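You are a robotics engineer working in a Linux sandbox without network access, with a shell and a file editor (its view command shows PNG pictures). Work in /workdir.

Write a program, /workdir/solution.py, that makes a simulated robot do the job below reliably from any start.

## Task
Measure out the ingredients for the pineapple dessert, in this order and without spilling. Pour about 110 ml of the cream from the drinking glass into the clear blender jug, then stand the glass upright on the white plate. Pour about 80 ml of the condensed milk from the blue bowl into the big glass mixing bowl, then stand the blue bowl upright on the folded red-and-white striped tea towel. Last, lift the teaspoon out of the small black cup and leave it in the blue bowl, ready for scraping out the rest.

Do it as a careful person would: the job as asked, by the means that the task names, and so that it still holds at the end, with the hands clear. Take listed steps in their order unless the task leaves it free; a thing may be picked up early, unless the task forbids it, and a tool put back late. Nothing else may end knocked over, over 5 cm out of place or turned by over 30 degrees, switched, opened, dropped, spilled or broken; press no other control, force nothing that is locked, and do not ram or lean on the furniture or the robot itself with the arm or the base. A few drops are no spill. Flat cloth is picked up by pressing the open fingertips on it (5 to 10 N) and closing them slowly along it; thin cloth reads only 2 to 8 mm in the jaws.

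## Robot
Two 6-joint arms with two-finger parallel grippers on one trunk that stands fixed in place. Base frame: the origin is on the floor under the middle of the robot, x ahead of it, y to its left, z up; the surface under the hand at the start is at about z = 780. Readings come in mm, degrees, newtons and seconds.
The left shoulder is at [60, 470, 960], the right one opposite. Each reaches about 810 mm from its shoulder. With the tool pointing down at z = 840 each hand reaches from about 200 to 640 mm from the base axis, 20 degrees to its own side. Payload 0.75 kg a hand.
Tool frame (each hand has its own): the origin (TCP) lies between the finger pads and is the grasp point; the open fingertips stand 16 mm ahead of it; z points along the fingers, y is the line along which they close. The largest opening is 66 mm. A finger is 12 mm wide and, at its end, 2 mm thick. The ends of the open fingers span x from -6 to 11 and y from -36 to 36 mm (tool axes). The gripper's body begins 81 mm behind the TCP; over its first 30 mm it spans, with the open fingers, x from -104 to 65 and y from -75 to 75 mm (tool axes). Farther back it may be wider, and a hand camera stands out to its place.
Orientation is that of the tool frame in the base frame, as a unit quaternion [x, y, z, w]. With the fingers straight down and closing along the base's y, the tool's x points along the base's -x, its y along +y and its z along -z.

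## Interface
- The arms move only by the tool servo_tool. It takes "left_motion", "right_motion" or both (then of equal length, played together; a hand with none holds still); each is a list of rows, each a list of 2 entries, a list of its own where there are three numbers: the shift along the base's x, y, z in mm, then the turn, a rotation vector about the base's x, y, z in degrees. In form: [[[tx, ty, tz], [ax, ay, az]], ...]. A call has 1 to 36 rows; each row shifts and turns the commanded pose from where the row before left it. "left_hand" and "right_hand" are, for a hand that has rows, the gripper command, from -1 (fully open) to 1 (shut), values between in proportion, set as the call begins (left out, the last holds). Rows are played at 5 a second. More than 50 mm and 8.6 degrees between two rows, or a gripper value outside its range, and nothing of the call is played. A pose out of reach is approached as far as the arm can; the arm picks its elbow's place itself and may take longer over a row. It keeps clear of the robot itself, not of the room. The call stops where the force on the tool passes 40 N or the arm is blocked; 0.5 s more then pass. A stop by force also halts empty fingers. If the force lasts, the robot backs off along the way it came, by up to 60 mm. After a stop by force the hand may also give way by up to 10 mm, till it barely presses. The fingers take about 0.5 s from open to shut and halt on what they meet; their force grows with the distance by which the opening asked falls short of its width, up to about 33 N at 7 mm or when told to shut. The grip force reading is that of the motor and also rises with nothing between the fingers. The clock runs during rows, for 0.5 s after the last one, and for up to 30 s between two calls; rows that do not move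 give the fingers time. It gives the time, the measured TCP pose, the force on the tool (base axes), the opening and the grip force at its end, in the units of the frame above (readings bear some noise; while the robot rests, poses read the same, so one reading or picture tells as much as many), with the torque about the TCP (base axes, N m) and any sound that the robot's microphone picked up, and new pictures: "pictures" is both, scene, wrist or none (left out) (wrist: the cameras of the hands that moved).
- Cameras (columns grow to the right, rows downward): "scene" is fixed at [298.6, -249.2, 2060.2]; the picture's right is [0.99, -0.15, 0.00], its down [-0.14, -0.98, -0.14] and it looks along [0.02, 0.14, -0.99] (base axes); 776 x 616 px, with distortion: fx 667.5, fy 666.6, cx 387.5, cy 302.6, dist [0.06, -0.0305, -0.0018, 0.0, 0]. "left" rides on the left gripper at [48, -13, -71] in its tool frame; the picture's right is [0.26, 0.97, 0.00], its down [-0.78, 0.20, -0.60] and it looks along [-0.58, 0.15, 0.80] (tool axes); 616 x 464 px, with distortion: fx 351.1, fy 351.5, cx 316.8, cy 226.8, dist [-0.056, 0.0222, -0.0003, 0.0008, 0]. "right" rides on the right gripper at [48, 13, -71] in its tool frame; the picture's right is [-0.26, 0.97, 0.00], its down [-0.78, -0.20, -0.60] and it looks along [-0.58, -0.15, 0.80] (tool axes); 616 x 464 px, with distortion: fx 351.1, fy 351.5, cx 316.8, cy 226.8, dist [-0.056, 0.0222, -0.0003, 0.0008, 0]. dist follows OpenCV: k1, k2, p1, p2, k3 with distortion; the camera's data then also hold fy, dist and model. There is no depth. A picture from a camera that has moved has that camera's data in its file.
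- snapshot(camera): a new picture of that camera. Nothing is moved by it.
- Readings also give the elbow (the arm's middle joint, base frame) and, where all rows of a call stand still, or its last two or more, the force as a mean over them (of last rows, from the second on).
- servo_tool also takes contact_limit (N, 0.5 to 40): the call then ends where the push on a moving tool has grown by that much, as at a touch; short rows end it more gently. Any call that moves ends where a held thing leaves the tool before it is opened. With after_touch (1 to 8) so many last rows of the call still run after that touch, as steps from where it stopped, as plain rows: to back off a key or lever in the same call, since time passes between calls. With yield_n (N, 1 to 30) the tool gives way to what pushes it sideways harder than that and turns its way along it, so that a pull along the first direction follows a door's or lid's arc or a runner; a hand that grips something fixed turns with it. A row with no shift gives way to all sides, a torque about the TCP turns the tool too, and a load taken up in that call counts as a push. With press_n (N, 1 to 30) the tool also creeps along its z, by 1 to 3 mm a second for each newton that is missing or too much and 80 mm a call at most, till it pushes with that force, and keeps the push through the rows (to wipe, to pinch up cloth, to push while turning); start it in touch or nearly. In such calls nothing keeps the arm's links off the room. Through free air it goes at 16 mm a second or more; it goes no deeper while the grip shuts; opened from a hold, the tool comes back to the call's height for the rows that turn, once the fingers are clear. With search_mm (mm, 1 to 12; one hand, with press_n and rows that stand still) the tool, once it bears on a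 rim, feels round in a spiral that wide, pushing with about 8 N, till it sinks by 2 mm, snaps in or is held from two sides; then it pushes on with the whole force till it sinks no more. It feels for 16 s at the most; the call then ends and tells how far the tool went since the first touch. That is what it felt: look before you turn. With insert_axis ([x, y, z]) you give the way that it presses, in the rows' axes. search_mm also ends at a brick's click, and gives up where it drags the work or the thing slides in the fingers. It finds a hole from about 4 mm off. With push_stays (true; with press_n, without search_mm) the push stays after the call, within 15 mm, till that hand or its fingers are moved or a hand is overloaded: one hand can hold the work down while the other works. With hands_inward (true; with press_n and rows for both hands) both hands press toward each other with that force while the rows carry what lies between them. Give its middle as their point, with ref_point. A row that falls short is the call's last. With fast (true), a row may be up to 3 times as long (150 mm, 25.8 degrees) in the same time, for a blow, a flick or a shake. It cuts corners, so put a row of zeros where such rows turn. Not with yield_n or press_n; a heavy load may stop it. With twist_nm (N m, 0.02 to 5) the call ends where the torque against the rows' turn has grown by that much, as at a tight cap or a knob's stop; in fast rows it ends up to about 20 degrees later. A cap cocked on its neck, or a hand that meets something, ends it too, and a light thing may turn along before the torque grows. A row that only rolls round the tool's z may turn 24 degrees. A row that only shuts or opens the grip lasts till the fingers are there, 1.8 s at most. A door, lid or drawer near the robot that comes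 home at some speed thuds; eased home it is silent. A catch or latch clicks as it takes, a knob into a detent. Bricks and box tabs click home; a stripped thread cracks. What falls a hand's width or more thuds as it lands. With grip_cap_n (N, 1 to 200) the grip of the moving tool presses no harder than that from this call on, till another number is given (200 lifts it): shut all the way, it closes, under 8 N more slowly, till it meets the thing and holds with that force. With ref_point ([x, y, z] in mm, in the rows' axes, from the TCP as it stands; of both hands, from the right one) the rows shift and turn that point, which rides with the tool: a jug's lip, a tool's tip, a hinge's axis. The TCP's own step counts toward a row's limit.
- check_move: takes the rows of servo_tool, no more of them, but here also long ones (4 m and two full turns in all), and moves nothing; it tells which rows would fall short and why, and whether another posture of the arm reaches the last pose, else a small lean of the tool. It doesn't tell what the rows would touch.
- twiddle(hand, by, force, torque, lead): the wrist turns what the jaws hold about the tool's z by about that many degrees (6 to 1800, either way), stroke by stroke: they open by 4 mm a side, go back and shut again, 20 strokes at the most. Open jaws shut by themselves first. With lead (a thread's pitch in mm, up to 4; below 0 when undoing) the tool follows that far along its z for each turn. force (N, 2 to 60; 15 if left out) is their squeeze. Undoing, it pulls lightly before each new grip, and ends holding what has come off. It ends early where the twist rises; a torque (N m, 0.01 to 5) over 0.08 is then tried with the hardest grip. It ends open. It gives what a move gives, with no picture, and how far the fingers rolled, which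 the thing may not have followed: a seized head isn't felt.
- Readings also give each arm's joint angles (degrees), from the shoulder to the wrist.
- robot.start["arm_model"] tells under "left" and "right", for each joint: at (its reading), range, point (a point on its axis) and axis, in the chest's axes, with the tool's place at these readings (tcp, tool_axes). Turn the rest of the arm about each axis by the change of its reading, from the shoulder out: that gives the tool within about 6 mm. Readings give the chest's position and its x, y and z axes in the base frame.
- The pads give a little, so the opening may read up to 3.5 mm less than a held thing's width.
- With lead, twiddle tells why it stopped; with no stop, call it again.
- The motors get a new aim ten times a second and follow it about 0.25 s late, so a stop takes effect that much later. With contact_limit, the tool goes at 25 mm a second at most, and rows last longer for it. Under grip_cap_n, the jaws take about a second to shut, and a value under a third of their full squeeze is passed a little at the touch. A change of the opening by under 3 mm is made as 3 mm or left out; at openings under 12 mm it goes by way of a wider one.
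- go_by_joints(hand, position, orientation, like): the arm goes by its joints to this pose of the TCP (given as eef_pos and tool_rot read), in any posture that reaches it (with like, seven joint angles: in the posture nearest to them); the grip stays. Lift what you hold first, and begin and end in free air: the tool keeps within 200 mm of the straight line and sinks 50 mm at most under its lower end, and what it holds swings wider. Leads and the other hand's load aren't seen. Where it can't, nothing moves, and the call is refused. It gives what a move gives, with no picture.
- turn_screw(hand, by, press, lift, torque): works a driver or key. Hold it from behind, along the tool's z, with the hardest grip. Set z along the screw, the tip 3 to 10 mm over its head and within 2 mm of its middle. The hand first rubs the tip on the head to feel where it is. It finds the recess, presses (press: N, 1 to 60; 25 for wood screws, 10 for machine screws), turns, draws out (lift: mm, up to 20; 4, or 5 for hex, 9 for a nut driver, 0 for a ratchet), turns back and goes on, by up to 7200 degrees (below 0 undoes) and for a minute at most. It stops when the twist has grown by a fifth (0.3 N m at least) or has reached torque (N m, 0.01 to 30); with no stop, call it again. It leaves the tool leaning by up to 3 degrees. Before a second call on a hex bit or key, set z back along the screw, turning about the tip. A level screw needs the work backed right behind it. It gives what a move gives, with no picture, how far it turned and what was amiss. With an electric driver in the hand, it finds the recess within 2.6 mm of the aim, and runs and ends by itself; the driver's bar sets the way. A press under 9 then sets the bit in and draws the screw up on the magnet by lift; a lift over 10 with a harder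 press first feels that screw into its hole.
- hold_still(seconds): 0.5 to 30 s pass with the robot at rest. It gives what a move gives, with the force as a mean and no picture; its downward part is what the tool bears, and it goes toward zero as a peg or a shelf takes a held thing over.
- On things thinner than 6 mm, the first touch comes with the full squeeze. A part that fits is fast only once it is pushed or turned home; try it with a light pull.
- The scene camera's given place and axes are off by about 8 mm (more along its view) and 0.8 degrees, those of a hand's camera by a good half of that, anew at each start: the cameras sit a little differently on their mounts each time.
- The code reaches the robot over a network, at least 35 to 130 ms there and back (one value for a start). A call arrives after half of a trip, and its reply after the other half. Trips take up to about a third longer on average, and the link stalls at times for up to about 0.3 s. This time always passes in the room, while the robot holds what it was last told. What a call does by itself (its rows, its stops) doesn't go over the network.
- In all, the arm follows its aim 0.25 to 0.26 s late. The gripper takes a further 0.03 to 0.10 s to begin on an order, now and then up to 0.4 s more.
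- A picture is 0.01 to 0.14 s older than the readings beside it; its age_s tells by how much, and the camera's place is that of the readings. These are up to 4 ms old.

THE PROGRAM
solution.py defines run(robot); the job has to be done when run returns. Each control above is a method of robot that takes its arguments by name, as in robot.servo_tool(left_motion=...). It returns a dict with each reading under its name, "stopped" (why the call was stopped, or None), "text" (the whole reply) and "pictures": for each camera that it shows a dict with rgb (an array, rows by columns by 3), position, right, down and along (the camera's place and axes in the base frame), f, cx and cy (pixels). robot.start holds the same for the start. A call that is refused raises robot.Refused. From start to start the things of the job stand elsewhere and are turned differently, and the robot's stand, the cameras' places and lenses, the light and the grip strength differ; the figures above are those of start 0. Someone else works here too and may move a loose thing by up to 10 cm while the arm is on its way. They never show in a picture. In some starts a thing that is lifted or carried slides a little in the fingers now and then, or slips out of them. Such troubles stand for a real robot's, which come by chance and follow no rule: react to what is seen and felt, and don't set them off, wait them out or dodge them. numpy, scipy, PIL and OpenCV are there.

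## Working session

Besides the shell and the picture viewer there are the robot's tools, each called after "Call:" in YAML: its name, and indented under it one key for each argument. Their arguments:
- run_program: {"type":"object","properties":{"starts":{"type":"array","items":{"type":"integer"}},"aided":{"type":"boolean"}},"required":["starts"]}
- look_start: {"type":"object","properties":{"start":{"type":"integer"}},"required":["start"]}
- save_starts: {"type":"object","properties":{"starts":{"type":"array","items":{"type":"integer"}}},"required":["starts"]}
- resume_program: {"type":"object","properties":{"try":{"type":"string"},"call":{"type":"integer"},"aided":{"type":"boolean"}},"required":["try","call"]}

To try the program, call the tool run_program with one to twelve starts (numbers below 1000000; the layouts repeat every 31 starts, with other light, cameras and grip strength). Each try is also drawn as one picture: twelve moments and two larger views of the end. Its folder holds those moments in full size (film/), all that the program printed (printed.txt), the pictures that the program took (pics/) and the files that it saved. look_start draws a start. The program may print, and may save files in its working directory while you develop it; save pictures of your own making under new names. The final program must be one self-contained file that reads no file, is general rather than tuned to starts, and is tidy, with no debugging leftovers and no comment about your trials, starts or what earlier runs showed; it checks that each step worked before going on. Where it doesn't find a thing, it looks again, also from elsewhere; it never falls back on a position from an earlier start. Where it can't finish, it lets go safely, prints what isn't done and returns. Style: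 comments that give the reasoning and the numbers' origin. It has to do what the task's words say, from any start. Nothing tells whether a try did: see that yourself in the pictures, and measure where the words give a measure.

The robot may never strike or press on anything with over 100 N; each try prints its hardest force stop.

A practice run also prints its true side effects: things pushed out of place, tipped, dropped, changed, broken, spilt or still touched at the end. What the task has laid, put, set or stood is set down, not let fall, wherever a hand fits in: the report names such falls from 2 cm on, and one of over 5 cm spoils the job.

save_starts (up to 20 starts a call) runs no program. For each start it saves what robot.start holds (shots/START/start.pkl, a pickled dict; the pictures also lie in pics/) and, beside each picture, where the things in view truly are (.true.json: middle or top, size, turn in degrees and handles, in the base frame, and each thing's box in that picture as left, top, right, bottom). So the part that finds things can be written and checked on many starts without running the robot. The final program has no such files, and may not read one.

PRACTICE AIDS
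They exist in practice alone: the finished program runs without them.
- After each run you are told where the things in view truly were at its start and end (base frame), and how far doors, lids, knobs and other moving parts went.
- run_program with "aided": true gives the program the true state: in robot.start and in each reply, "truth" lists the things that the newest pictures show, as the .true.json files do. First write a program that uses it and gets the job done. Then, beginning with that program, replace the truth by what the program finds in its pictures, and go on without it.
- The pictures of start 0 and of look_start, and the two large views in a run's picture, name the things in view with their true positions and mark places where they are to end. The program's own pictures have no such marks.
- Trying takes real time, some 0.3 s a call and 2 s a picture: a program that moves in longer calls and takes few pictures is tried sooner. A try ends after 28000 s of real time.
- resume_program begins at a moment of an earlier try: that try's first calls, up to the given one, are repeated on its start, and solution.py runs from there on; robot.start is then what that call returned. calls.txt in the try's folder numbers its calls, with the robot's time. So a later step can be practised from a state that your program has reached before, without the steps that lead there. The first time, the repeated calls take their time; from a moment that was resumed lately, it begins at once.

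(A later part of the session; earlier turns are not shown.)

```bash
cd /workdir; cat dev/src/a_geo.py dev/src/b_eye.py
```

```text
import copy
from contextlib import suppress
from dataclasses import dataclass
from itertools import product

import cv2
import numpy as np
from numpy.linalg import inv, norm
from scipy import ndimage
from scipy.spatial.transform import Rotation

X, Y, Z = np.eye(3)
DEG = 180 / np.pi
TABLE = 780.0
WIDE, HALF_OPEN = 66, 33


class Trouble(Exception):
    """A step did not work out."""


class Dropped(Trouble):
    """What the hand held has left the fingers."""


class Unseen(Trouble):
    """A picture does not show what it should."""


def pose(p=(0, 0, 0), R=np.eye(3)):
    T = np.eye(4)
    T[:3, :3], T[:3, 3] = R, p
    return T


def turn(axis, degrees=1.0):
    return pose(R=cv2.Rodrigues(np.multiply(axis, degrees / DEG))[0])


def rotvec(T):
    return Rotation.from_matrix(T[:3, :3]).as_rotvec(degrees=True)


def apply(T, points):
    return np.asarray(points, float) @ T[:3, :3].T + T[:3, 3]


def unit(v):
    return v / max(norm(v), 1e-9)


def angle(a, b):
    return np.arctan2(norm(np.cross(a, b)), np.dot(a, b)) * DEG


def turn_onto(a, b):
    return turn(unit(np.cross(a, b)), angle(a, b))


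def heading(degrees):
    return turn(Z, degrees)[:3, 0]


def raised(T, height):
    return pose(height * Z) @ T


def upright(place, yaw):
    return pose(place) @ turn(Z, yaw)


def yaw_of(T):
    return np.arctan2(T[1, 0], T[0, 0]) * DEG


def step_between(A, B):
    """Shift and turn from pose A to pose B, in the base's axes."""
    return B[:3, 3] - A[:3, 3], rotvec(B @ inv(A))


def stepped(T, shift, rotation):
    return pose(T[:3, 3] + shift, (turn(rotation) @ T)[:3, :3])


def eased(n):
    """n fractions up to 1 that start and end slowly."""
    return (1 - np.cos(np.arange(1, n + 1) * np.pi / n)) / 2


def line(A, B, pace):
    """Poses from A to B; at most pace mm and pace / 5 degrees from one to the next."""
    shift, rotation = step_between(A, B)
    n = int(np.pi / 2 * max(norm(shift), 5 * norm(rotation)) / pace) + 1
    return [stepped(A, shift * s, rotation * s) for s in eased(n)]


def solve(misfit, x, outlier, rounds=4):
    """Gauss-Newton steps; errors larger than `outlier` count less and less."""
    for _ in range(rounds):
        errors = misfit(x)
        J = np.column_stack([(misfit(x + d) - errors) / 0.01 for d in 0.01 * np.eye(len(x))])
        weighted = J.T / (1 + (errors / outlier) ** 2)
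        x = x - np.linalg.solve(weighted @ J, weighted @ errors)
    return x


UPPER, FORE, WRIST, CRANK = 305.9, 300.0, 200.0, 11.31
JOINT_LOW = np.array([-175, -104, 33, -175, 15, -175])
JOINT_HIGH = np.array([175, 70, 178, 175, 126, 175])
SHOULDERS = {"left": np.array([60, 470, 960]), "right": np.array([60, -470, 960])}


def joints(side, T):
    w = T[:3, 3] - WRIST * T[:3, 2] - SHOULDERS[side]
    d = np.clip(norm(w), 50, UPPER + FORE - 0.01)
    base, rise = np.arctan2([w[1], w[2]], [w[0], norm(w[:2])]) * DEG
    a, b = (np.arccos((near**2 + d**2 - far**2) / (2 * near * d)) * DEG for near, far in ((UPPER, FORE), (FORE, UPPER)))
    x, y, z = ((turn(Z, base) @ turn(Y, b - rise))[:3, :3].T @ T[:3, :3]).T
    wrist = np.array([np.arctan2(z[1], -z[2]), np.arccos(np.clip(z[0], -1, 1)), np.arctan2(y[0], -x[0])]) * DEG
    return np.r_[base, 90 - rise - a - CRANK, a + b + CRANK, wrist]


def elbow_at(side, q):
    return SHOULDERS[side] + UPPER * (turn(Z, q[0]) @ turn(Y, q[1] + CRANK))[:3, 2]


def tool_at(side, q):
    forearm = turn(Z, q[0]) @ turn(Y, q[1] + q[2] - 90)
    z, y, x = (forearm @ turn(X, q[3]) @ turn(Y, q[4]) @ turn(X, q[5]))[:3, :3].T
    return pose(elbow_at(side, q) + FORE * forearm[:3, 0] + WRIST * z, np.column_stack([-x, y, z]))


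def swing(side, A, B):
    """Poses from A to B with all joints turning evenly."""
    a, b = joints(side, A), joints(side, B)
    n = int(max(np.abs(b - a).sum() / 6, norm(B[:3, 3] - A[:3, 3]) / 25)) + 1
    return [tool_at(side, a + (b - a) * (i + 1) / n) for i in range(n)]


def hand_balls(width):
    fingers = [(0, s * (width / 2 + y), z, r) for s in (1, -1) for y, z, r in ((2, 10, 7), (7, -12, 14), (16, -45, 26))]
    rail = [(0, y, -103, 30) for y in (-52, -25, 0, 25, 52)]
    return np.array(fingers + rail + [(-48, 0, -108, 30), (-82, 0, -108, 30), (48, 0, -88, 22), (0, 0, -150, 40), (0, 0, -200, 42)])


def gap(points, radii, obstacles):
    x, y, radius, foot, top = np.array(obstacles, float).T[..., None]
    beside = np.maximum(np.hypot(points[:, 0] - x, points[:, 1] - y) - radius, 0)
    above = np.maximum(np.maximum(points[:, 2] - top, foot - points[:, 2]), 0)
    return (np.hypot(beside, above) - radii).min()


def clearance(side, poses, obstacles, width, load=None):
    balls = hand_balls(width)
    if load is not None:
        balls = np.vstack([balls, np.column_stack([load, np.zeros(len(load))])])
    forearms = [np.linspace(apply(T, -WRIST * Z), elbow_at(side, joints(side, T)), 4)[1:] for T in poses]
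    points = np.vstack([apply(T, balls[:, :3]) for T in poses] + forearms)
    return gap(points, np.r_[np.tile(balls[:, 3], len(poses)), [45] * 3 * len(poses)], obstacles)


def joint_room(side, poses):
    q = np.array([joints(side, T) for T in poses])
    if np.abs(np.diff(q, axis=0)).max(initial=0) > 150:
        return -100
    return np.minimum(q - JOINT_LOW, JOINT_HIGH - q).min()


def merit(side, poses, obstacles, width, load=None):
    clear, room = clearance(side, poses, obstacles, width, load), joint_room(side, poses)
    return min(clear, 1.5 * room, 40) + 0.1 * min(clear, 45) + 0.1 * min(room, 35)


def mount_of(side):
    s = 1 if side == "right" else -1
    axes = [[-0.256 * s, -0.7757, -0.577], [0.9667, -0.2053 * s, -0.1526 * s], [0, -0.5967, 0.8024]]
    return pose((48, 12.7 * s, -71.5), Rotation.from_matrix(axes).as_matrix())


class Camera:
    """A picture with the pose T that it was taken from. Hidden pixels are NaN."""

    def __init__(self, picture):
        self.rgb = picture["rgb"].astype(np.float32)
        axes = np.column_stack([picture[k] for k in ("right", "down", "along")])
        self.T = pose(picture["position"], Rotation.from_matrix(axes).as_matrix())
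        self.f = np.array([picture["f"], picture.get("fy", picture["f"])])
        self.centre = np.array([picture["cx"], picture["cy"]])
        self.dist = picture.get("dist", np.zeros(5))

    def placed(self, T):
        other = copy.copy(self)
        other.T = T
        return other

    def seen_from(self, frame):
        return self.placed(inv(frame) @ self.T)

    def project(self, points):
        c = (points - self.T[:3, 3]) @ self.T[:3, :3]
        x, y = (np.clip(c[..., i] / np.maximum(c[..., 2], 1), -2, 2) for i in (0, 1))
        k1, k2, p1, p2, k3 = self.dist
        r2 = x * x + y * y
        g = 1 + r2 * (k1 + r2 * (k2 + r2 * k3))
        u = x * g + 2 * p1 * x * y + p2 * (r2 + 2 * x * x)
        v = y * g + 2 * p2 * x * y + p1 * (r2 + 2 * y * y)
        return np.stack([u, v], -1) * self.f + self.centre

    def across(self, points, ahead):
        """Pixels of a curve's points and its normals there; ahead: points a little farther along."""
        uv = self.project(points)
        d = self.project(ahead) - uv
        return uv, np.stack([d[..., 1], -d[..., 0]], -1) / (norm(d, axis=-1, keepdims=True) + 1e-9)

    def colours(self, uv):
        return cv2.remap(self.rgb, uv.astype(np.float32), None, cv2.INTER_LINEAR, borderValue=(np.nan,) * 3)

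    def hide(self, outlines):
        mask = np.zeros(self.rgb.shape[:2], np.uint8)
        for uv in outlines:
            cv2.fillConvexPoly(mask, cv2.convexHull(uv.astype(np.int32)), 1)
        self.rgb = np.where(cv2.dilate(mask, np.ones((7, 7)))[..., None], np.float32("nan"), self.rgb)


GREY = (1 / 3, 1 / 3, 1 / 3)


def find_edges(camera, uv, normals, span, mix):
    t = np.arange(-span - 3, span + 3.1, 0.25)
    profile = camera.colours(uv[:, None] + normals[:, None] * t[:, None])
    slope = 4 * ndimage.gaussian_filter1d(profile, 4, axis=1, order=1, truncate=2.5)
    response = norm(slope, axis=2) if mix is None else -slope @ mix
    response = np.nan_to_num(response, nan=-1e3)
    near = np.flatnonzero(np.abs(t) <= span)
    best = near[response[:, near].argmax(1)]
    a, b, c = (response[np.arange(len(uv)), best + k] for k in (-1, 0, 1))
    peak = (b > a) & (b >= c) & (np.minimum(a, c) > -1e3)
    at = t[best] + peak * 0.125 * (a - c) / np.minimum(a - 2 * b + c, -1e-6)
    return uv + normals * at[:, None], peak * b


FINGER = np.array([[14.0, 12.5, -11.6], [8.6, 0.2, 15.8], [-1.4, -0.2, 14.9], [-14.6, 3.4, -21.6]])


def on_fingers(points, width):
    return [((points + [0, width / 2, 0]) * [1, s, 1])[::s] for s in (1, -1)]


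def fit_mount(side, camera, width):
    edges = [(a, b, n) for c in on_fingers(FINGER, width) for a, b, n in zip(c, c[1:], (14, 4, 14))]
    P = np.vstack([np.linspace(a, b, n + 2)[1:-1] for a, b, n in edges])
    ahead = P + np.vstack([np.tile((b - a) / 100, (n, 1)) for a, b, n in edges])
    nominal = mount_of(side)

    def mounted(x):
        return camera.placed(pose(x[:3]) @ nominal @ turn(x[3:]))

    shifts = np.mgrid[-12:13, -12:13, -12:13].reshape(3, -1).T
    uv, normals = camera.placed(nominal).across(P - shifts[:, None], ahead - shifts[:, None])
    outer, inner = (np.log(camera.colours(uv + s * normals).sum(-1) + 30) for s in (-3, 3))
    x = np.r_[shifts[np.nan_to_num(np.clip(outer - inner, -0.6, 0.6)).mean(1).argmax()], 0.0, 0, 0]
    for span in (5, 2):
        uv, normals = mounted(x).across(P, ahead)
        found, strength = find_edges(camera, uv, normals, span, GREY)
        weights = normals * (strength > 2)[:, None] / 0.3
        x = solve(lambda x: np.r_[((mounted(x).project(P) - found) * weights).sum(1), x[:3] / 5, x[3:] / 0.4], x, span)
    return mounted(x).T


AROUND = np.arange(120) * 2 * np.pi / 120


def ring(radius, z=0.0, a=AROUND):
    return np.stack(np.broadcast_arrays(radius * np.cos(a), radius * np.sin(a), z), -1)


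def finger_outlines(camera, width):
    wedge = np.vstack([FINGER, 2 * FINGER[0] - FINGER[1], 1.8 * FINGER[3] - 0.8 * FINGER[2]])
    root = np.vstack([ring(28, y, AROUND[::5])[:, [0, 2, 1]] + [-2, 0, -51] for y in (11, 28)])
    roots = [camera.project(P) for P in on_fingers(root, width)]
    return [camera.project(P) for P in on_fingers(wedge, width)] + [np.vstack([uv, uv + [0, 500]]) for uv in roots]


LIGHT, BLUE, RED = range(3)


def shades(rgb):
    r, g, b = np.moveaxis(np.log(rgb + 8), -1, 0)
    return np.log(rgb.mean(-1) + 8), b - r, r - g


def match(camera, pattern, centre, reach, step, in_view):
    pad = int(max(max(sum(pairs, ())) for _, _, pairs, _ in pattern) / step) + 2
    nx, ny = np.ceil(np.broadcast_to(reach, 2) / step).astype(int)
    grid = centre + step * np.moveaxis(np.mgrid[-nx - pad : nx + pad + 1, -ny - pad : ny + pad + 1, :1], 0, -1)[:, :, 0]
    plans = {z: shades(camera.colours(camera.project(grid + z * Z))) for z in {term[0] for term in pattern}}

    def shifted(plan, dx, dy):
        move = np.array([[1, 0, pad + dy / step], [0, 1, pad + dx / step]])
        return cv2.warpAffine(plan, move, (2 * ny + 1, 2 * nx + 1), flags=cv2.INTER_LINEAR | cv2.WARP_INVERSE_MAP)

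    spokes = ring(1, a=AROUND[::3])[:, :2]
    votes = cast = 0
    for z, shade, pairs, full in pattern:
        for spoke in spokes:
            at = {r: shifted(plans[z][shade], *(r * spoke)) for r in set(sum(pairs, ()))}
            vote = np.clip(np.min([at[more] - at[less] for more, less in pairs], 0) / full, -1, 1)
            votes, cast = votes + np.nan_to_num(vote), cast + np.isfinite(vote)
    score = votes / np.maximum(cast, in_view * len(spokes) * len(pattern))
    best = np.unravel_index(score.argmax(), score.shape)
    blobs = ndimage.label(score >= score[best] - 0.06)[0]
    return grid[pad:-pad, pad:-pad][blobs == blobs[best]].mean(0), score[best]


@dataclass(eq=False)
class Thing:
    name: str
    top: float
    pattern: list
    solids: list
    in_view: float = 0.45

    @property
    def radius(self):
        return max(solid[0] for solid in self.solids)


GLASS = Thing("drinking glass", 872, [(0, LIGHT, ((43, 38.3), (33.5, 38.3)), 0.06), (-42, BLUE, ((27, 42),), 0.12), (-42, LIGHT, ((27, 42),), 0.15)], [(40, 780, 872)])
JUG = Thing("blender jug", 1001, [(0, LIGHT, ((80, 73.5),), 0.25), (0, BLUE, ((73.5, 80),), 0.15), (-209, BLUE, ((39, 53),), 0.25)], [(62, 780, 880), (78, 880, 1001)])
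PLATE = Thing("white plate", 800, [(0, BLUE, ((94, 105),), 0.3), (0, LIGHT, ((94, 105),), 0.2), (0, BLUE, ((70, 110),), 0.3)], [(100, 780, 800)])
BOWL = Thing("blue bowl", 841, [(0, BLUE, ((62, 72),), 0.8), (0, BLUE, ((62, 35),), 0.8)], [(67, 780, 841)])
MIXING_BOWL = Thing("mixing bowl", 881, [(0, LIGHT, ((120, 112),), 0.08), (-98, LIGHT, ((38, 50),), 0.06), (-98, LIGHT, ((68, 56),), 0.04)], [(95, 780, 830), (115, 830, 881)])
TOWEL = Thing("tea towel", 798, [(0, RED, ((r, 122),), 0.5) for r in (30, 55, 76)], [(105, 780, 799)], in_view=0.9)
CUP = Thing("black cup", 836, [(0, LIGHT, ((41, 29),), 0.6), (0, LIGHT, ((41, 15),), 0.6), (0, RED, ((41, 25),), 0.15)], [(35, 780, 836), (70, 850, 890)])
PAN = Thing("saucepan", 878, [(0, BLUE, ((93, 102),), 0.25), (0, LIGHT, ((93, 86),), 0.2)], [(98, 780, 882)])
THINGS = [GLASS, JUG, PLATE, BOWL, MIXING_BOWL, TOWEL, CUP]


def jug_handle(camera, axis):
    a = AROUND[:, None]

    def light(radius, z, aside=0):
        return shades(camera.colours(camera.project(axis + ring(np.array(radius), z, a + aside / DEG))))[LIGHT]

    radii = np.arange(100, 121, 2)
    spot = np.minimum(light(radii, -14, -9), light(radii, -14, 9)) - light(radii, -14)
    radii = np.arange(80, 88)
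    spout = np.minimum(light(radii + 5, 0, 180), np.minimum(light(radii, 0, 160), light(radii, 0, 200))) - light(radii, 0, 180)
    score = sum(np.nan_to_num(np.clip(cue, 0, 0.6)).max(1) for cue in (spot, spout))
    return AROUND[ndimage.gaussian_filter1d(score, 1, mode="wrap").argmax()] * DEG
```

```bash
cd /workdir; cat dev/src/c_vessel.py dev/src/c_zspoon.py
```

```text
@dataclass
class Vessel:
    thing: Thing
    side: str
    receiver: Thing
    stand: Thing
    stand_z: float
    millilitres: float
    rim: float
    foot: float
    depths: tuple
    radii: tuple
    rim_mix: tuple
    clear: bool
    rim_pattern: list
    pool_mix: tuple
    grip_radius: float
    grip_depth: float
    play: float
    flare: float
    lip: float
    yaws: range
    look_from: float
    run_off: float
    least_overlap: float

    @property
    def height(self):
        return self.thing.top - TABLE

    def inside(self, depth):
        return np.interp(depth, self.depths, self.radii)

    def volume(self, level):
        depth = np.linspace(level, self.depths[-1], 100)
        return np.mean(np.pi * self.inside(depth) ** 2) * (depth[-1] - level) / 1000

    def tilt_keeping(self, volume):
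        tilts = np.arange(1.0, 90)
        depth = np.linspace(0, self.depths[-1], 200)
        r = self.inside(depth)
        chord = np.clip((r[0] - depth / np.tan(tilts / DEG)[:, None]) / r, -1, 1)
        kept = (r**2 * (np.arccos(chord) - chord * np.sqrt(1 - chord**2))).mean(1) * depth[-1] / 1000
        return np.interp(-volume, -kept, tilts)

    def shore(self, level, slope, a=AROUND):
        depth = level
        for _ in range(5):
            depth = level - self.inside(depth) * (slope[0] * np.cos(a) + slope[1] * np.sin(a))
        return ring(self.inside(depth), -depth, a)

    def outline(self):
        return np.vstack([ring(r, -self.height * s, AROUND[::8]) for s, r in zip((0, 0.5, 1), np.linspace(self.rim + 1, self.foot, 3))])

    def grip(self, lift=0.0):
        downward = pose(R=np.column_stack([Y, X, -Z]))
        return pose(-self.grip_radius * X) @ turn(Y, -self.flare) @ pose((lift - self.grip_depth) * Z) @ downward @ turn(Y, 35)


CREAM = Vessel(
    GLASS, "right", JUG, PLATE, stand_z=789, millilitres=110, rim=37.3, foot=35, depths=(0, 84), radii=(37.7, 33.3),
    rim_mix=GREY, clear=True, rim_pattern=[(0, LIGHT, ((42, 38.2), (34.4, 38.2)), 0.3)], pool_mix=None,
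    grip_radius=37, grip_depth=10, play=3, flare=0, lip=-25, yaws=range(-35, 41, 5), look_from=175, run_off=6, least_overlap=13,
)
MILK = Vessel(
    BOWL, "left", MIXING_BOWL, TOWEL, stand_z=798, millilitres=80, rim=66.5, foot=42, depths=(0, 22.5, 33, 54), radii=(64, 55.6, 50.3, 38),
    rim_mix=(-1, 0, 1), clear=False, rim_pattern=[(0, BLUE, ((64, 69),), 0.6)], pool_mix=(1, 0, -0.3),
    grip_radius=64, grip_depth=13, play=0.25, flare=20, lip=0, yaws=range(-90, 21, 5), look_from=230, run_off=10, least_overlap=17,
)


@dataclass
class Sighting:
    V: np.ndarray
    level: float
    up: np.ndarray
    rim_share: float
    pool_share: float


def seen_inside(vessel, camera, points):
    flare = (vessel.inside(-points[:, 2] - 2) - vessel.inside(2 - points[:, 2])) / 4
    to_camera = camera.T[:3, 3] - points
    inward = -(to_camera[:, :2] * points[:, :2]).sum(1) / norm(points[:, :2], axis=1)
    return (inward + flare * to_camera[:, 2]) / norm(to_camera, axis=1) > 0.06 + 0.4 * flare


def fit_vessel(vessel, camera, V, up, level, standing, spans, shift=0):
    def placed(x):
        return V @ pose(x[:3]) @ turn([x[3], x[4], 0])

    def slope(x):
        return x[6:] / DEG * (not standing)

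    def curves(x, a=AROUND):
        return [ring(vessel.rim, 0.0, a)] + ([vessel.shore(x[5], slope(x), a)] if level else [])

    def off_level(x):
        u = up @ placed(x)[:3, :3]
        return (u[:2] / u[2] + slope(x)) * DEG * bool(standing or level)

    def off_pads(x):
        _, _, lean, aside = placed(x)[1]
        return (aside - vessel.rim * np.sqrt(1 - lean**2) + 2.8) / vessel.play * (not standing)

    x = np.r_[np.zeros(5), level or 0, 0, 0]
    x[6:] = -off_level(x)
    guess = x.copy()
    for span in spans:
        eye, edges = camera.seen_from(placed(x)), []
        looks = [(vessel.rim_mix, 0, vessel.clear), (vessel.pool_mix, shift, False)]
        for points, ahead, (mix, moved, all_round) in zip(curves(x), curves(x, AROUND + 0.01), looks):
            uv, normals = eye.across(points + moved, ahead + moved)
            found, strength = find_edges(eye, uv, -normals, span, mix)
            good = strength > max(2.0, 0.2 * np.percentile(strength, 90))
            good &= seen_inside(vessel, eye, points - 2 * Z) | all_round
            edges.append((found, normals * good[:, None] / 0.3, good))

        def misfit(x):
            eye = camera.seen_from(placed(x))
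            return np.concatenate([((eye.project(P) - found) * w).sum(1) for P, (found, w, _) in zip(curves(x), edges)] + [(x - guess) / 8, off_level(x) / 2, [off_pads(x)]])

        outlier = np.r_[[span] * len(AROUND) * len(edges), [np.inf] * 11]
        x, shift = solve(misfit, solve(misfit, x, 4 * outlier, 2), outlier), 0
    errors = misfit(x)[:-11].reshape(len(edges), -1)
    shares = [(good & (np.abs(e) < 3)).mean() for e, (_, _, good) in zip(errors, edges)] + [0]
    return Sighting(placed(x), x[5], unit(placed(x)[:3, :3] @ np.r_[-slope(x), 1]), *shares[:2])


def find_shore(vessel, camera, V, up, levels):
    eye = camera.seen_from(V)
    u = up @ V[:3, :3]
    shifts = np.mgrid[-6:7, -6:7, :1].reshape(3, -1).T[:, None]
    best = (-np.inf, levels[0], np.zeros(3))
    for level in np.arange(max(levels[0], 10), min(levels[1], vessel.depths[-1] - 2)):
        points = vessel.shore(level, -u[:2] / u[2], AROUND[::2])
        points = points[seen_inside(vessel, eye, points)]
        if not len(points):
            continue
        core, inner, outer = (eye.colours(eye.project(points * [k, k, 1] + shifts)) for k in (0.8, 0.975, 1.025))
        contrast = norm(inner - outer, axis=2) if vessel.pool_mix is None else (inner - outer) @ vessel.pool_mix
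        uneven = np.nan_to_num(norm(inner - core, axis=2)) - 10
        score = np.nan_to_num(np.clip(contrast / 30, -1, 1) - np.clip(uneven / 30, 0, 1)).sum(1)
        best = max(best, (score.max(), level, shifts[score.argmax(), 0]), key=lambda b: b[0])
    return best[1:]


def sight_vessel(vessel, camera, V, up, standing, levels=None):
    eye, centre = camera.seen_from(V), np.zeros(3)
    if standing:
        centre, _ = max((match(eye, vessel.thing.pattern, z * Z, 130, 2, 1) for z in range(-12, 13, 3)), key=lambda m: m[1])
    centre, _ = max((match(eye, vessel.rim_pattern, centre + z * Z, 14, 1, 1) for z in range(-12, 13, 2)), key=lambda m: m[1])
    fits = [fit_vessel(vessel, camera, guess, up, None, standing, (10, 5, 3)) for guess in (V, V @ pose(centre))]
    seen = max(fits, key=lambda fit: fit.rim_share)
    if levels is None:
        return seen
    level, shift = find_shore(vessel, camera, seen.V, up, levels)
    return fit_vessel(vessel, camera, seen.V, up, level, standing, (8, 5, 3, 2), shift)


def squared(V):
    """A held vessel's pose in the tool frame, spun so that the fingers are at its -x."""
    x, y, _ = -inv(V)[:3, 3]
    return V @ turn(Z, np.arctan2(y, x) * DEG)


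# The spoon's frame has its origin at the end of the handle, z along the handle toward the head, and
# x out of its upper face. The spoon is 140 mm long; BELLY is the point of the head that it rests on.
BELLY = np.array([-12, 0, 135])
SPOON = np.array([(0, 0, 50), (0, 0, 75), (0, 0, 100), (-5, 15, 120), (-5, -15, 120), BELLY])


def spoon_pose(belly, bearing, slope):
    """The spoon with its handle pointing along the heading `bearing` and rising by `slope`."""
    return upright(belly, bearing) @ turn(Y, -slope) @ pose(R=np.column_stack([Z, Y, -X])) @ pose(-BELLY)


def handle_outline(margin=0.0):
    """Up one edge of the handle, round its end and down the other."""
    z = np.arange(4.0, 61, 3)
    half = np.interp(z, (4, 20, 35, 50, 65), (4.3, 4.3, 4.1, 3.6, 2.4)) + margin
    a = np.linspace(-1.2, 1.2, 9)
    end = np.column_stack([0 * a, half[0] * np.sin(a), 4 - (4 + margin) * np.cos(a)])
    return np.vstack([np.column_stack([0 * z, -half, z])[::-1], end, np.column_stack([0 * z, half, z])])


def find_spoon(camera, poses, reach, step):
    """The best of these poses, shifted level by up to reach: steel is bluer than the wood round it."""
    n = int(reach / step)
    shifts = step * np.mgrid[-n : n + 1, -n : n + 1, :1].reshape(3, -1).T[:, None]
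    outer = handle_outline(3.5)[::2]
    inner = np.column_stack([0 * outer[:, :2], np.maximum(outer[:, 2], 4)])
    best = (-1, poses[0])
    for S in poses:
        on, off = (shades(camera.colours(camera.project(apply(S, points) + shifts)))[BLUE] for points in (inner, outer))
        votes = np.nan_to_num(np.clip((on - off) / 0.3, -1, 1))
        score = np.minimum(votes, votes[:, ::-1]).mean(1)  # both sides have to agree
        best = max(best, (score.max(), pose(shifts[score.argmax(), 0]) @ S), key=lambda b: b[0])
    return best


def fit_spoon(camera, S):
    """Fit the handle's outline to its edges; its width in the picture gives its distance."""
    points = handle_outline()
    ahead = points + np.gradient(points, axis=0) / 100

    def eye(x):
        return camera.seen_from(S @ pose(x[:3]) @ turn(X, x[3]))

    x = np.zeros(4)
    for span in (12, 6, 3, 2):
        uv, normals = eye(x).across(points, ahead)
        normals *= np.sign(((uv - uv.mean(0)) * normals).sum())
        found, strength = find_edges(camera, uv, normals, span, (-1, 0, 1))
        weights = normals * (strength > 3)[:, None]
        x = solve(lambda x: np.r_[((eye(x).project(points) - found) * weights).sum(1), x / 5], x, np.r_[[span / 2] * len(points), [np.inf] * 4])
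    return S @ pose(x[:3]) @ turn(X, x[3])


def crosses_rim(camera):
    """Whether something breaks the blue rim for 4 degrees, as the handle does; camera in the bowl's frame."""
    blue = shades(camera.colours(camera.project(ring(np.array([[62], [64], [66]]), a=np.arange(360) / DEG))))[BLUE].max(0)
    return ndimage.minimum_filter1d(blue < 0.4 * np.nanmedian(blue), 4, mode="wrap").any()
```

```bash
cd /workdir; cat dev/src/d_hand.py dev/src/e_room.py
```

```text
SIGHT = unit(np.array([0, -0.27, 1]))  # in a hand camera's axes, just clear of the fingertips


class Hand:
    """One arm with its gripper and camera.

    aim is the pose last commanded and reading the pose that the motors report; the soft joints
    leave the two up to 25 mm apart. lean turns the reading into the fingers' true direction.
    """

    def __init__(self, robot, side):
        self.robot, self.side = robot, side
        self.held = None  # points on what the fingers hold, in the tool frame
        self.lean = np.eye(4)
        self.note(robot.start)
        self.aim = self.reading
        self.mount = fit_mount(side, Camera(robot.start["pictures"][side]), self.width)

    def note(self, reply):
        rotation = Rotation.from_quat(reply[self.side + "_tool_rot"]).as_matrix()
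        self.reading = pose(reply[self.side + "_eef_pos"], rotation)
        self.width = reply[self.side + "_width"]
        self.push = reply[self.side + "_ft_force"][2]
        stopped = reply.get("stopped") or ""
        if stopped:
            self.aim = self.reading
        # Empty jaws shut to 0; the thinnest thing held, the bowl's wall, reads 3 mm.
        if self.held is not None and (self.width < 1 or "left the tool" in stopped):
            self.held = None
            raise Dropped(f"the load slipped out of the {self.side} hand")
        if stopped:
            raise Trouble(f"the {self.side} arm stopped: {stopped}")

    @property
    def at(self):
        return self.reading @ self.lean

    @property
    def up(self):
        """The vertical, in the tool frame."""
        return self.at[2, :3]

    def level_by(self, up):
        self.lean = turn_onto(up, self.reading[2, :3])

    def play(self, aims, opening=None, still=0):
        """Command these poses, five a second, then rest for `still` rows."""
        steps = [self.aim]
        for aim in aims:
            start = steps[-1]
            shift, rotation = step_between(start, aim)
            n = int(max(norm(shift) / 45, norm(rotation) / 8)) + 1  # a row may be 50 mm and 8.6 degrees
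            steps += [stepped(start, shift * (k + 1) / n, rotation * (k + 1) / n) for k in range(n)]
        steps += steps[-1:] * still
        for first in range(0, len(steps) - 1, 36):
            part = steps[first : first + 37]
            order = {self.side + "_motion": [np.array(step_between(a, b)).tolist() for a, b in zip(part, part[1:])]}
            if opening is not None:
                order[self.side + "_hand"] = 1 - 2 * opening / WIDE
            reply = self.robot.servo_tool(**order)
            self.aim = part[-1]
            self.note(reply)

    def follow(self, poses, **options):
        """Take the fingers through these poses, aiming beyond them by the present sag."""
        shift, rotation = step_between(self.at, self.aim @ self.lean)
        # A lag beyond what the load can explain comes from a contact and must not wind up.
        shift, rotation = unit(shift) * min(norm(shift), 40), unit(rotation) * min(norm(rotation), 9)
        aims = [stepped(T, shift, rotation) @ inv(self.lean) for T in poses]
        self.play(line(self.aim, aims[0], 35) + aims[1:], **options)

    def trace(self, poses, **options):
        """Like follow, but the distance from the first pose fades out on the way."""
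        shift, rotation = step_between(poses[0], self.at)
        self.follow([stepped(T, shift * s, rotation * s) for T, s in zip(poses[1:], 1 - eased(len(poses) - 1))], **options)

    def reach(self, goal, pace, within, **options):
        """Go straight to goal and correct until within so many mm and half as many degrees."""
        for _ in range(4):
            self.follow(line(self.at, goal, pace), still=1, **options)
            shift, rotation = step_between(self.at, goal)
            if norm(shift) < within and norm(rotation) < within / 2:
                break

    def view(self, T, target, distance):
        """The pose, turned like T, that shows target just above the fingertips in the picture."""
        return pose(target - T[:3, :3] @ apply(self.mount, distance * SIGHT), T[:3, :3])

    def close_in(self, T, grip, sight, name):
        """Bring the open fingers round the thing at T in stages, looking again at each.

        grip(back) is the tool's pose in the thing's frame, that far short of the grip;
        sight(T) gives the thing's pose from a new picture. Returns its last pose.
        """
        # Half open, the jaws have 12 mm to spare on each side once they are astride.
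        for back, slack in ((55, 25), (30, 12), (0, 12), (0, 9), (0, 7)):
            self.reach(T @ grip(back), 20, 5 if back > 30 else 2, opening=HALF_OPEN)
            T = sight(T)
            miss = norm(step_between(self.at, T @ grip(back))[0])
            log("miss", back, miss, T[:3, 3])
            if miss > slack:
                raise Trouble(f"the {name} is no longer where it was")
            if not back and miss < 3:
                break
        return T

    def shut_on(self, name, outline):
        self.play([], opening=0, still=6)
        if self.width < 1.5:
            raise Trouble(f"the fingers missed the {name}")
        self.held = outline

    def lower_until_borne(self, depth):
        """Sink in small steps until something takes the weight, by `depth` mm at most."""
        pushes = []
        for _ in range(int(depth / 2.5)):
            self.play([raised(self.aim, -2.5)], still=1)
            pushes.append(self.push)
            log("down", self.at[2, 3], self.push, self.aim[2, 3] - self.reading[2, 3])
            # Friction shows as a steady push of several newtons; a contact adds 3 N for each mm.
            if self.push > max(min(pushes[-5:]) + 9, 12):
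                return
        raise Trouble("nothing took the weight")

    def release(self):
        """Open in two stages, so that a finger inside a vessel does not shove it."""
        self.held = None
        for opening in (20, HALF_OPEN):
            if self.width < opening - 3:
                self.play([], opening=opening, still=3)

    def wait(self, seconds):
        self.note(self.robot.hold_still(seconds=seconds))

    def look(self):
        """A picture from the hand's camera, placed in the tool frame, without the fingers."""
        camera = Camera(self.robot.snapshot(camera=self.side)["pictures"][self.side]).placed(self.mount)
        camera.hide(finger_outlines(camera, self.width))
        return camera

    def bulk(self, T):
        """Centres and radii of balls that cover arm, hand and load with the tool at T."""
        balls = hand_balls(self.width)
        elbow = elbow_at(self.side, joints(self.side, T))
        arm = np.vstack([np.linspace(apply(T, -WRIST * Z), elbow, 8), np.linspace(elbow, SHOULDERS[self.side], 8)])
        load = np.empty((0, 3)) if self.held is None else apply(T, self.held)
        return np.vstack([apply(T, balls[:, :3]), arm, load]), np.r_[balls[:, 3], [45] * len(arm), [12] * len(load)]


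class Room:
    """Where the things stand, and ways for an empty hand among them."""

    def __init__(self, robot):
        self.robot = robot
        self.hands = {side: Hand(robot, side) for side in SHOULDERS}
        self.places = {}  # the middle of each thing's top
        self.handle = 0.0  # heading of the jug's handle
        self.scene_error = np.zeros(3)

    def scene(self):
        """A picture from the fixed camera, without the arms and what they hold."""
        camera = Camera(self.robot.snapshot(camera="scene")["pictures"]["scene"]).seen_from(pose(self.scene_error))
        for hand in self.hands.values():
            camera.hide([camera.project(centre + ring(radius + 10, a=AROUND[::8])) for centre, radius in zip(*hand.bulk(hand.at))])
        return camera

    def correct(self, error):
        """The fixed camera's pose is off; shift it, and all it has shown, to agree with a hand."""
        self.scene_error = self.scene_error + error
        self.places = {thing: place - error for thing, place in self.places.items()}

    def spot(self, camera, things, in_view=0.8):
        """Note where the picture shows these things, and return those that it does not show."""
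        missing = []
        for thing in things:
            # The whole reach of the arms at first; later a thing can be 10 cm from where it was.
            centre, reach = (self.places[thing], 130) if thing in self.places else (np.array([460, -60, thing.top]), (340, 580))
            place, score = match(camera, thing.pattern, centre, reach, 2, in_view)
            log("spot", thing.name, place, score)
            if score < 0.5:
                missing.append(thing)
                continue
            self.places[thing] = place
            if thing is JUG and in_view >= 0.8:
                self.handle = jug_handle(camera, place)
        return missing

    def views(self):
        """Pictures to search: the fixed camera's first, then with an arm elsewhere and through its camera."""
        yield self.scene()
        if all(hand.held is None for hand in self.hands.values()):
            for bearing, hand in product((0, -35, 60), self.hands.values()):
                self.park(hand, bearing)
                cameras = self.scene(), hand.look().seen_from(inv(hand.at))
                self.park(hand)
                yield from cameras

    def survey(self, things):
        for camera in self.views():
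            things = self.spot(camera, things)
            if not things:
                return
        raise Unseen("cannot find the " + ", the ".join(thing.name for thing in things))

    def obstacles(self, *left_out):
        """Upright cylinders (x, y, radius, foot, top), beginning with the table and the robot's stand."""
        solids = [(0, 0, 5000, 0, TABLE), (-1820, 0, 2000, 0, 835)]
        for thing, place in self.places.items():
            if thing in left_out:
                continue
            solids += [(*place[:2], radius, foot, top + place[2] - thing.top) for radius, foot, top in thing.solids]
            if thing is JUG:  # handle and spout
                solids += [(*(place + r * heading(self.handle))[:2], 16, foot, JUG.top) for r, foot in ((108, 880), (85, 860), (-70, 950))]
        return solids

    def travel(self, hand, goal, opening=WIDE):
        """Take an empty hand to goal: up, over with all joints turning evenly, and down."""
        start, goal = hand.aim, goal @ inv(hand.lean)
        ways = []
        for rise, fall in product((0, 50, 100, 160), repeat=2):
            A, B = raised(start, rise), raised(goal, fall)
            if all(joint_room(hand.side, [T]) > 0 for T, height in ((A, rise), (B, fall)) if height):
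                way = line(start, A, 35) + swing(hand.side, A, B) + line(B, goal, 35)
                onward = [T for T in way if norm(step_between(start, T)[0]) > 30] + [goal]
                clear = clearance(hand.side, onward, self.obstacles(), opening)
                ways.append((min(clear, 60) - (rise + fall) / 20, clear, way))
        _, clear, way = max(ways, key=lambda w: w[0])
        log("travel", clear)
        if clear < 0:
            raise Trouble(f"no free way for the {hand.side} hand")
        hand.play(way, opening=opening, still=1)

    def carry(self, hand, goal, obstacles):
        """Take a loaded hand to goal in straight lines: up, over and down, by the way with the most room."""
        start, rotation = hand.at, step_between(hand.at, goal)[1]
        top = max(start[2, 3], goal[2, 3])

        def corners(aside, turned, extra):
            return [raised(T, top + extra - T[2, 3]) for T in (stepped(start, aside, turned * rotation), goal)] + [goal]

        def merit_of(option):
            ends = corners(*option)
            way = [T for A, B in zip([start] + ends, ends) for T in line(A, B, 45)]
            return merit(hand.side, way[1:], obstacles, hand.width, hand.held) - norm(option[0]) / 30 - option[2] / 20

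        asides = [np.zeros(3)] + [r * heading(a) for r in (40, 90) for a in range(0, 360, 45)]
        option = max(product(asides, (0, 0.5), (0, 40, 100)), key=merit_of)
        log("carry", option, merit_of(option))
        for corner in corners(*option):
            if norm(np.r_[step_between(hand.at, corner)]) > 12:
                hand.reach(corner, 16, 12)  # 80 mm/s, eased in and out, hardly stirs a liquid

    def park(self, hand, bearing=35):
        """Fold the arm up, 130 mm above the jug's height and turned outward, off the things."""
        outward = 1 if hand.side == "left" else -1
        self.travel(hand, tool_at(hand.side, [bearing * outward, -15, 95, 0, 100, 0]))

    def withdraw(self, hand):
        """Let go and rise out of whatever the fingers are in, then park."""
        hand.release()
        hand.reach(raised(hand.at, 70), 10, 15)
        self.park(hand)
```

```bash
cd /workdir; cat dev/src/f_portion.py
```

```text
ATTEMPTS = 8


def best_of(options, merit_of, what):
    score, option = max(((merit_of(option), option) for option in options), key=lambda pair: pair[0])
    log("best", what, score, option if np.isscalar(option) else "")
    if score < 3:
        raise Trouble(f"no free way to {what}")
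    return option


class Portion:
    """Pours the measure out of a vessel and stands the vessel in its place.

    Both vessels are wider than the jaws open, so they are pinched by the wall.
    """

    def __init__(self, room, vessel):
        self.room, self.vessel, self.thing = room, vessel, vessel.thing
        self.hand = room.hands[vessel.side]
        self.in_hand = inv(vessel.grip())  # the vessel's pose in the tool frame
        self.level = None  # of the liquid, below the rim
        self.keep = None  # ml that are to stay in the vessel
        self.home = None  # where it was taken from
        self.lead = 0.0  # degrees by which the liquid behaves as if tilted farther than read

    @property
    def short(self):
        """Millilitres still to be poured."""
        return self.vessel.volume(self.level) - self.keep

    @property
    def held_at(self):
        return self.hand.at @ self.in_hand

    def best_yaw(self, poses_at, what, *left_out):
        obstacles = self.room.obstacles(self.thing, *left_out)
        return best_of(self.vessel.yaws, lambda yaw: merit(self.hand.side, poses_at(yaw), obstacles, HALF_OPEN), f"{what} the {self.thing.name}")

    # -- the standing vessel --

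    def view_of(self, V, distance):
        """The tool's pose for a look into the vessel."""
        T = V @ self.vessel.grip()
        if not self.vessel.flare:  # only from straight above is all of a steep wall in view
            T = turn_onto((T @ self.hand.mount)[:3, :3] @ SIGHT, -Z) @ T
        return self.hand.view(T, V[:3, 3], distance)

    def handling(self, V):
        """The poses that the hand takes at a standing vessel."""
        grip = self.vessel.grip
        return [V @ grip(), V @ grip(55), raised(V @ grip(), 150), self.view_of(V, self.vessel.look_from)]

    def facing(self):
        """The standing vessel's pose, spun so that its -x is the best side for the fingers."""
        place = self.room.places[self.thing]
        return upright(place, self.best_yaw(lambda yaw: self.handling(upright(place, yaw)), "grip"))

    def sight_standing(self, V, gauge):
        hand = self.hand
        levels = (self.level - 12, self.level + 45) if self.level else (0, 99)
        seen = sight_vessel(self.vessel, hand.look(), inv(hand.at) @ V, hand.up, True, levels if gauge else None)
        log("standing", seen, self.vessel.volume(seen.level))
        # From above nearly all of both edges is in view; close up the fingers hide half the rim.
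        if seen.rim_share < (0.5 if gauge else 0.2) or gauge and seen.pool_share < 0.35:
            raise Unseen(f"cannot make out the {self.thing.name}")
        if gauge:
            hand.level_by(seen.up)
        self.room.places[self.thing] = apply(hand.at, seen.V[:3, 3])
        return upright(self.room.places[self.thing], yaw_of(V)), seen.level

    def inspect(self):
        """Find the vessel from well above, then read its level from close up."""
        for higher, aside in ((0, 0), (40, 25), (-25, -25)):
            try:
                V = self.facing()
                self.room.travel(self.hand, self.view_of(pose(aside * Y) @ V, 290 + higher))
                V, _ = self.sight_standing(V, True)
                for _ in range(3):
                    self.hand.reach(self.view_of(V, self.vessel.look_from + higher), 30, 6)
                    before, (V, level) = V, self.sight_standing(V, True)
                    if norm(step_between(before, V)[0]) < 15:
                        self.level = level
                        return
            except Unseen:
                self.room.park(self.hand)
                self.room.spot(self.room.scene(), [self.thing])
        raise Trouble(f"cannot read the level in the {self.thing.name}")

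    def locate(self):
        """Inspect the vessel, and learn from it how far the fixed camera is off."""
        room, thing = self.room, self.thing
        for _ in range(4):
            place = room.places[thing]
            self.inspect()
            error, room.places[thing] = (place - room.places[thing]) * [1, 1, 0], place
            if norm(error) < 15:
                return room.correct(error)
            # A large difference may also mean that the vessel has been moved: look once more.
            room.park(self.hand)
            room.survey([thing])
            if norm(room.places[thing] - place) < 6:
                room.correct(error)
        raise Trouble(f"the cameras disagree about the {thing.name}")

    def pick(self):
        hand, vessel, V = self.hand, self.vessel, self.facing()
        self.room.travel(hand, self.view_of(V, vessel.look_from))
        V = hand.close_in(V, vessel.grip, lambda V: self.sight_standing(V, False)[0], self.thing.name)
        self.home, self.in_hand = V[:3, 3], inv(vessel.grip())
        hand.shut_on(self.thing.name, apply(self.in_hand, vessel.outline()))
        # The vessel settles in the fingers as they take its weight: see how, and right it.
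        self.bring(raised(V, 35), 8, 12)
        self.check_hold()
        self.bring(raised(V, 40), 8, 8)

    # -- the held vessel --

    def bring(self, V, pace, within):
        self.hand.reach(V @ inv(self.in_hand), pace, within)

    def check_hold(self, fallen=6):
        """See how the vessel hangs in the fingers now; returns the level, up to `fallen` mm lower."""
        vessel, hand = self.vessel, self.hand
        for attempt in range(3):
            if attempt:  # let the liquid calm down, and look against another background
                self.bring(raised(upright(self.held_at[:3, 3], yaw_of(self.held_at)), 20), 8, 6)
                hand.wait(4)
            seen = sight_vessel(vessel, hand.look(), self.in_hand, hand.up, False, (self.level - 6, self.level + fallen))
            log("held", seen, vessel.volume(seen.level), -apply(inv(seen.V), 16 * Z)[2])
            # The fingers and the picture's border leave about a third of each edge in view.
            if seen.rim_share > 0.18 and seen.pool_share > 0.22:
                self.in_hand = squared(seen.V)
                hand.held = apply(self.in_hand, vessel.outline())
                return seen.level
        raise Unseen(f"cannot see how the {self.thing.name} hangs")

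    def check_overlap(self):
        if -apply(inv(self.in_hand), 16 * Z)[2] < self.vessel.least_overlap:
            raise Trouble(f"the {self.thing.name} has slid too far out of the fingers")

    def carry(self, V):
        self.room.carry(self.hand, V @ inv(self.in_hand), self.room.obstacles(self.thing))

    def uncovering(self, target):
        """The nearest pose of the held vessel that leaves the fixed camera a free view of target."""
        V, place = upright(self.held_at[:3, 3], yaw_of(self.held_at)), self.room.places[target]
        eye, obstacles = np.array(self.room.robot.start["pictures"]["scene"]["position"]), self.room.obstacles(self.thing)

        def merit_of(shift):
            T = pose(shift) @ V @ inv(self.in_hand)
            centres, radii = self.hand.bulk(T)
            scale = (eye[2] - place[2]) / (eye[2] - centres[:, 2])
            free = (norm(eye + (centres - eye) * scale[:, None] - place, axis=1) - radii * scale).min() - target.radius
            return min(merit(self.hand.side, [T], obstacles, 5, self.hand.held), 30, free + 10) - norm(shift) / 30

        shifts = [r * heading(a) + h * Z for r in (90, 140, 190, 240, 290) for a in range(0, 360, 30) for h in (0, 70)]
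        return pose(best_of(shifts, merit_of, f"uncover the {target.name}")) @ V

    def hover(self, target, plan):
        """Carry the vessel to the pose that plan() gives, and make sure that target is still below."""
        room = self.room
        room.spot(room.scene(), [thing for thing in room.places if thing not in (self.thing, GLASS)])
        for _ in range(4):
            place, goal = room.places[target], plan()
            self.carry(goal)
            if room.spot(room.scene(), [target], target.in_view):
                self.carry(self.uncovering(target))
                room.survey([target])
            if norm(room.places[target] - place) < 10:
                self.carry(goal)
                return goal
        raise Trouble(f"the {target.name} does not stay in place")

    # -- pouring --

    def pouring_pose(self, yaw, tilt):
        """The lip just short of the receiver's middle, the vessel's lowest point 32 mm over its rim."""
        vessel = self.vessel
        V = turn(Z, yaw + vessel.lip) @ turn(Y, tilt) @ pose(-vessel.rim * X) @ turn(Z, -vessel.lip)
        lowest = apply(V, vessel.outline())[:, 2].min()
        return pose(self.room.places[vessel.receiver] - 5 * heading(yaw + vessel.lip) + (32 - lowest) * Z) @ V

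    def plan_pouring(self):
        tilts = np.linspace(0, self.vessel.tilt_keeping(self.keep) + 4, 6)
        yaw = self.best_yaw(lambda yaw: [self.pouring_pose(yaw, tilt) @ inv(self.in_hand) for tilt in tilts], "tilt")
        return self.pouring_pose(yaw, 0)

    def tip(self, yaw, tilt):
        """Tilt about the lip, let the liquid run off and right the vessel; returns the tilt read."""
        vessel, hand = self.vessel, self.hand

        def sweep(start, end, pace, lift=0):
            shares = np.r_[0, eased(int(abs(end - start) / pace * np.pi / 2) + 1)]
            hand.trace([raised(self.pouring_pose(yaw, start + (end - start) * s), lift * s) @ inv(self.in_hand) for s in shares], still=1)

        # Briskly while nothing can run yet, then at 5 degrees a second, and the last 2 by feedback.
        dry = min(vessel.tilt_keeping(vessel.volume(self.level)), tilt) - 8
        self.bring(self.pouring_pose(yaw, 0), 8, 4)
        sweep(0, dry, 3)
        self.bring(self.pouring_pose(yaw, dry), 6, 4)
        sweep(dry, tilt - 2, 1)
        for _ in range(4):
            V = self.held_at
            rest = tilt - angle(V[:3, 2], Z)
            if rest < 0.15:
                break
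            lip = pose(apply(V, vessel.rim * heading(vessel.lip)))
            hand.follow([lip @ turn(unit(np.cross(Z, V[:3, 2])), rest * s) @ inv(lip) @ hand.at for s in eased(3)], still=2)
        hand.wait(vessel.run_off)
        reached = angle(self.held_at[:3, 2], Z)
        sweep(tilt, 0, 3, lift=15)
        self.bring(self.pouring_pose(yaw, 0), 8, 4)
        return reached

    def pour(self):
        """Pour in stages, since too much cannot be taken back; each stage calibrates the next."""
        vessel = self.vessel
        self.check_overlap()
        yaw = yaw_of(self.hover(vessel.receiver, self.plan_pouring))
        self.check_hold()
        for reserve in (3.5, 0.5, 0.3, 0, 0):  # degrees; a degree is 4 to 10 ml
            if self.short < 4.5:
                break
            self.check_overlap()
            before = self.short
            reached = self.tip(yaw, vessel.tilt_keeping(self.keep) - reserve - self.lead)
            self.hand.wait(28)  # the film on the wall looks like the pool until it has run down
            self.level = self.check_hold(fallen=45)
            lead = vessel.tilt_keeping(vessel.volume(self.level)) - reached if before - self.short > 3 else self.lead - 2
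            self.lead = np.clip(lead, -9, 9)
            log("stage", reached, "poured", before - self.short, "short", self.short, "lead", self.lead)

    # -- setting down --

    def plan_standing(self, place, *stand):
        """The vessel's pose 60 mm over where it is to stand with its rim at place."""

        def poses_at(yaw):
            V = upright(place, yaw)
            return [raised(V, height) @ inv(self.in_hand) for height in (0, 60)] + self.handling(V)

        return raised(upright(place, self.best_yaw(poses_at, "set down", *stand)), 60)

    def set_down(self, above):
        """From the pose `above` down until the vessel stands; then let go and rise along the wall."""
        hand, grip = self.hand, self.vessel.grip
        with suppress(Unseen):
            self.check_hold(fallen=45)
        self.bring(raised(above, -40), 8, 3)
        hand.lower_until_borne(55)
        self.room.places[self.thing] = self.held_at[:3, 3]
        hand.release()
        hand.reach(hand.at @ inv(grip()) @ grip(60), 10, 12)

    def stand(self):
        vessel = self.vessel

        def plan():
            return self.plan_standing(np.r_[self.room.places[vessel.stand][:2], vessel.stand_z + vessel.height], vessel.stand)

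        self.set_down(self.hover(vessel.stand, plan))

    def let_go(self, dropped):
        """After any trouble: put the vessel back if it is still held, and clear the hand; True if it fell."""
        try:
            if self.hand.held is not None:
                above = self.plan_standing(self.home, self.vessel.stand)
                self.carry(above)
                self.set_down(above)
        except Dropped:
            dropped = True
        if dropped:  # it has landed somewhere below; the cameras tell where
            self.room.places[self.thing] = np.r_[self.held_at[:2, 3], self.thing.top]
        self.room.withdraw(self.hand)
        self.room.spot(self.room.scene(), [self.thing])
        return dropped

    def on_stand(self):
        room, stand = self.room, self.vessel.stand
        room.park(self.hand)
        camera = room.scene()
        camera.hide([camera.project(room.places[self.thing] + self.vessel.outline())])
        room.spot(camera, [stand], 0.3)
        return norm((room.places[self.thing] - room.places[stand])[:2]) < 35

    def take_stock(self, dropped):
        """Read the level of the standing vessel; the first reading sets how much is to stay in it."""
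        vessel = self.vessel
        if self.keep is None:
            self.room.survey([self.thing, vessel.receiver, vessel.stand])
            self.locate()
            self.keep = vessel.volume(self.level) - vessel.millilitres
        else:
            short = self.short
            self.inspect()
            log("RESULT", self.thing.name, vessel.millilitres - short, vessel.millilitres - self.short)
            if dropped:  # what has splashed out in a fall is not in the receiver
                self.keep -= max(short - self.short, 0)

    def run(self):
        vessel, dropped = self.vessel, False
        for _ in range(ATTEMPTS):
            try:
                self.take_stock(dropped)
                dropped = False
                if self.short < 0.12 * vessel.millilitres and self.on_stand():
                    print(f"Poured {vessel.millilitres - self.short:.0f} ml from the {self.thing.name}.")
                    return
                self.pick()
                if self.short > 4.5:
                    self.pour()
                self.stand()
            except Trouble as trouble:
                print(f"Trying again: {trouble}.")
                dropped = self.let_go(isinstance(trouble, Dropped)) or dropped
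        raise Trouble(f"too many attempts with the {self.thing.name}")
```

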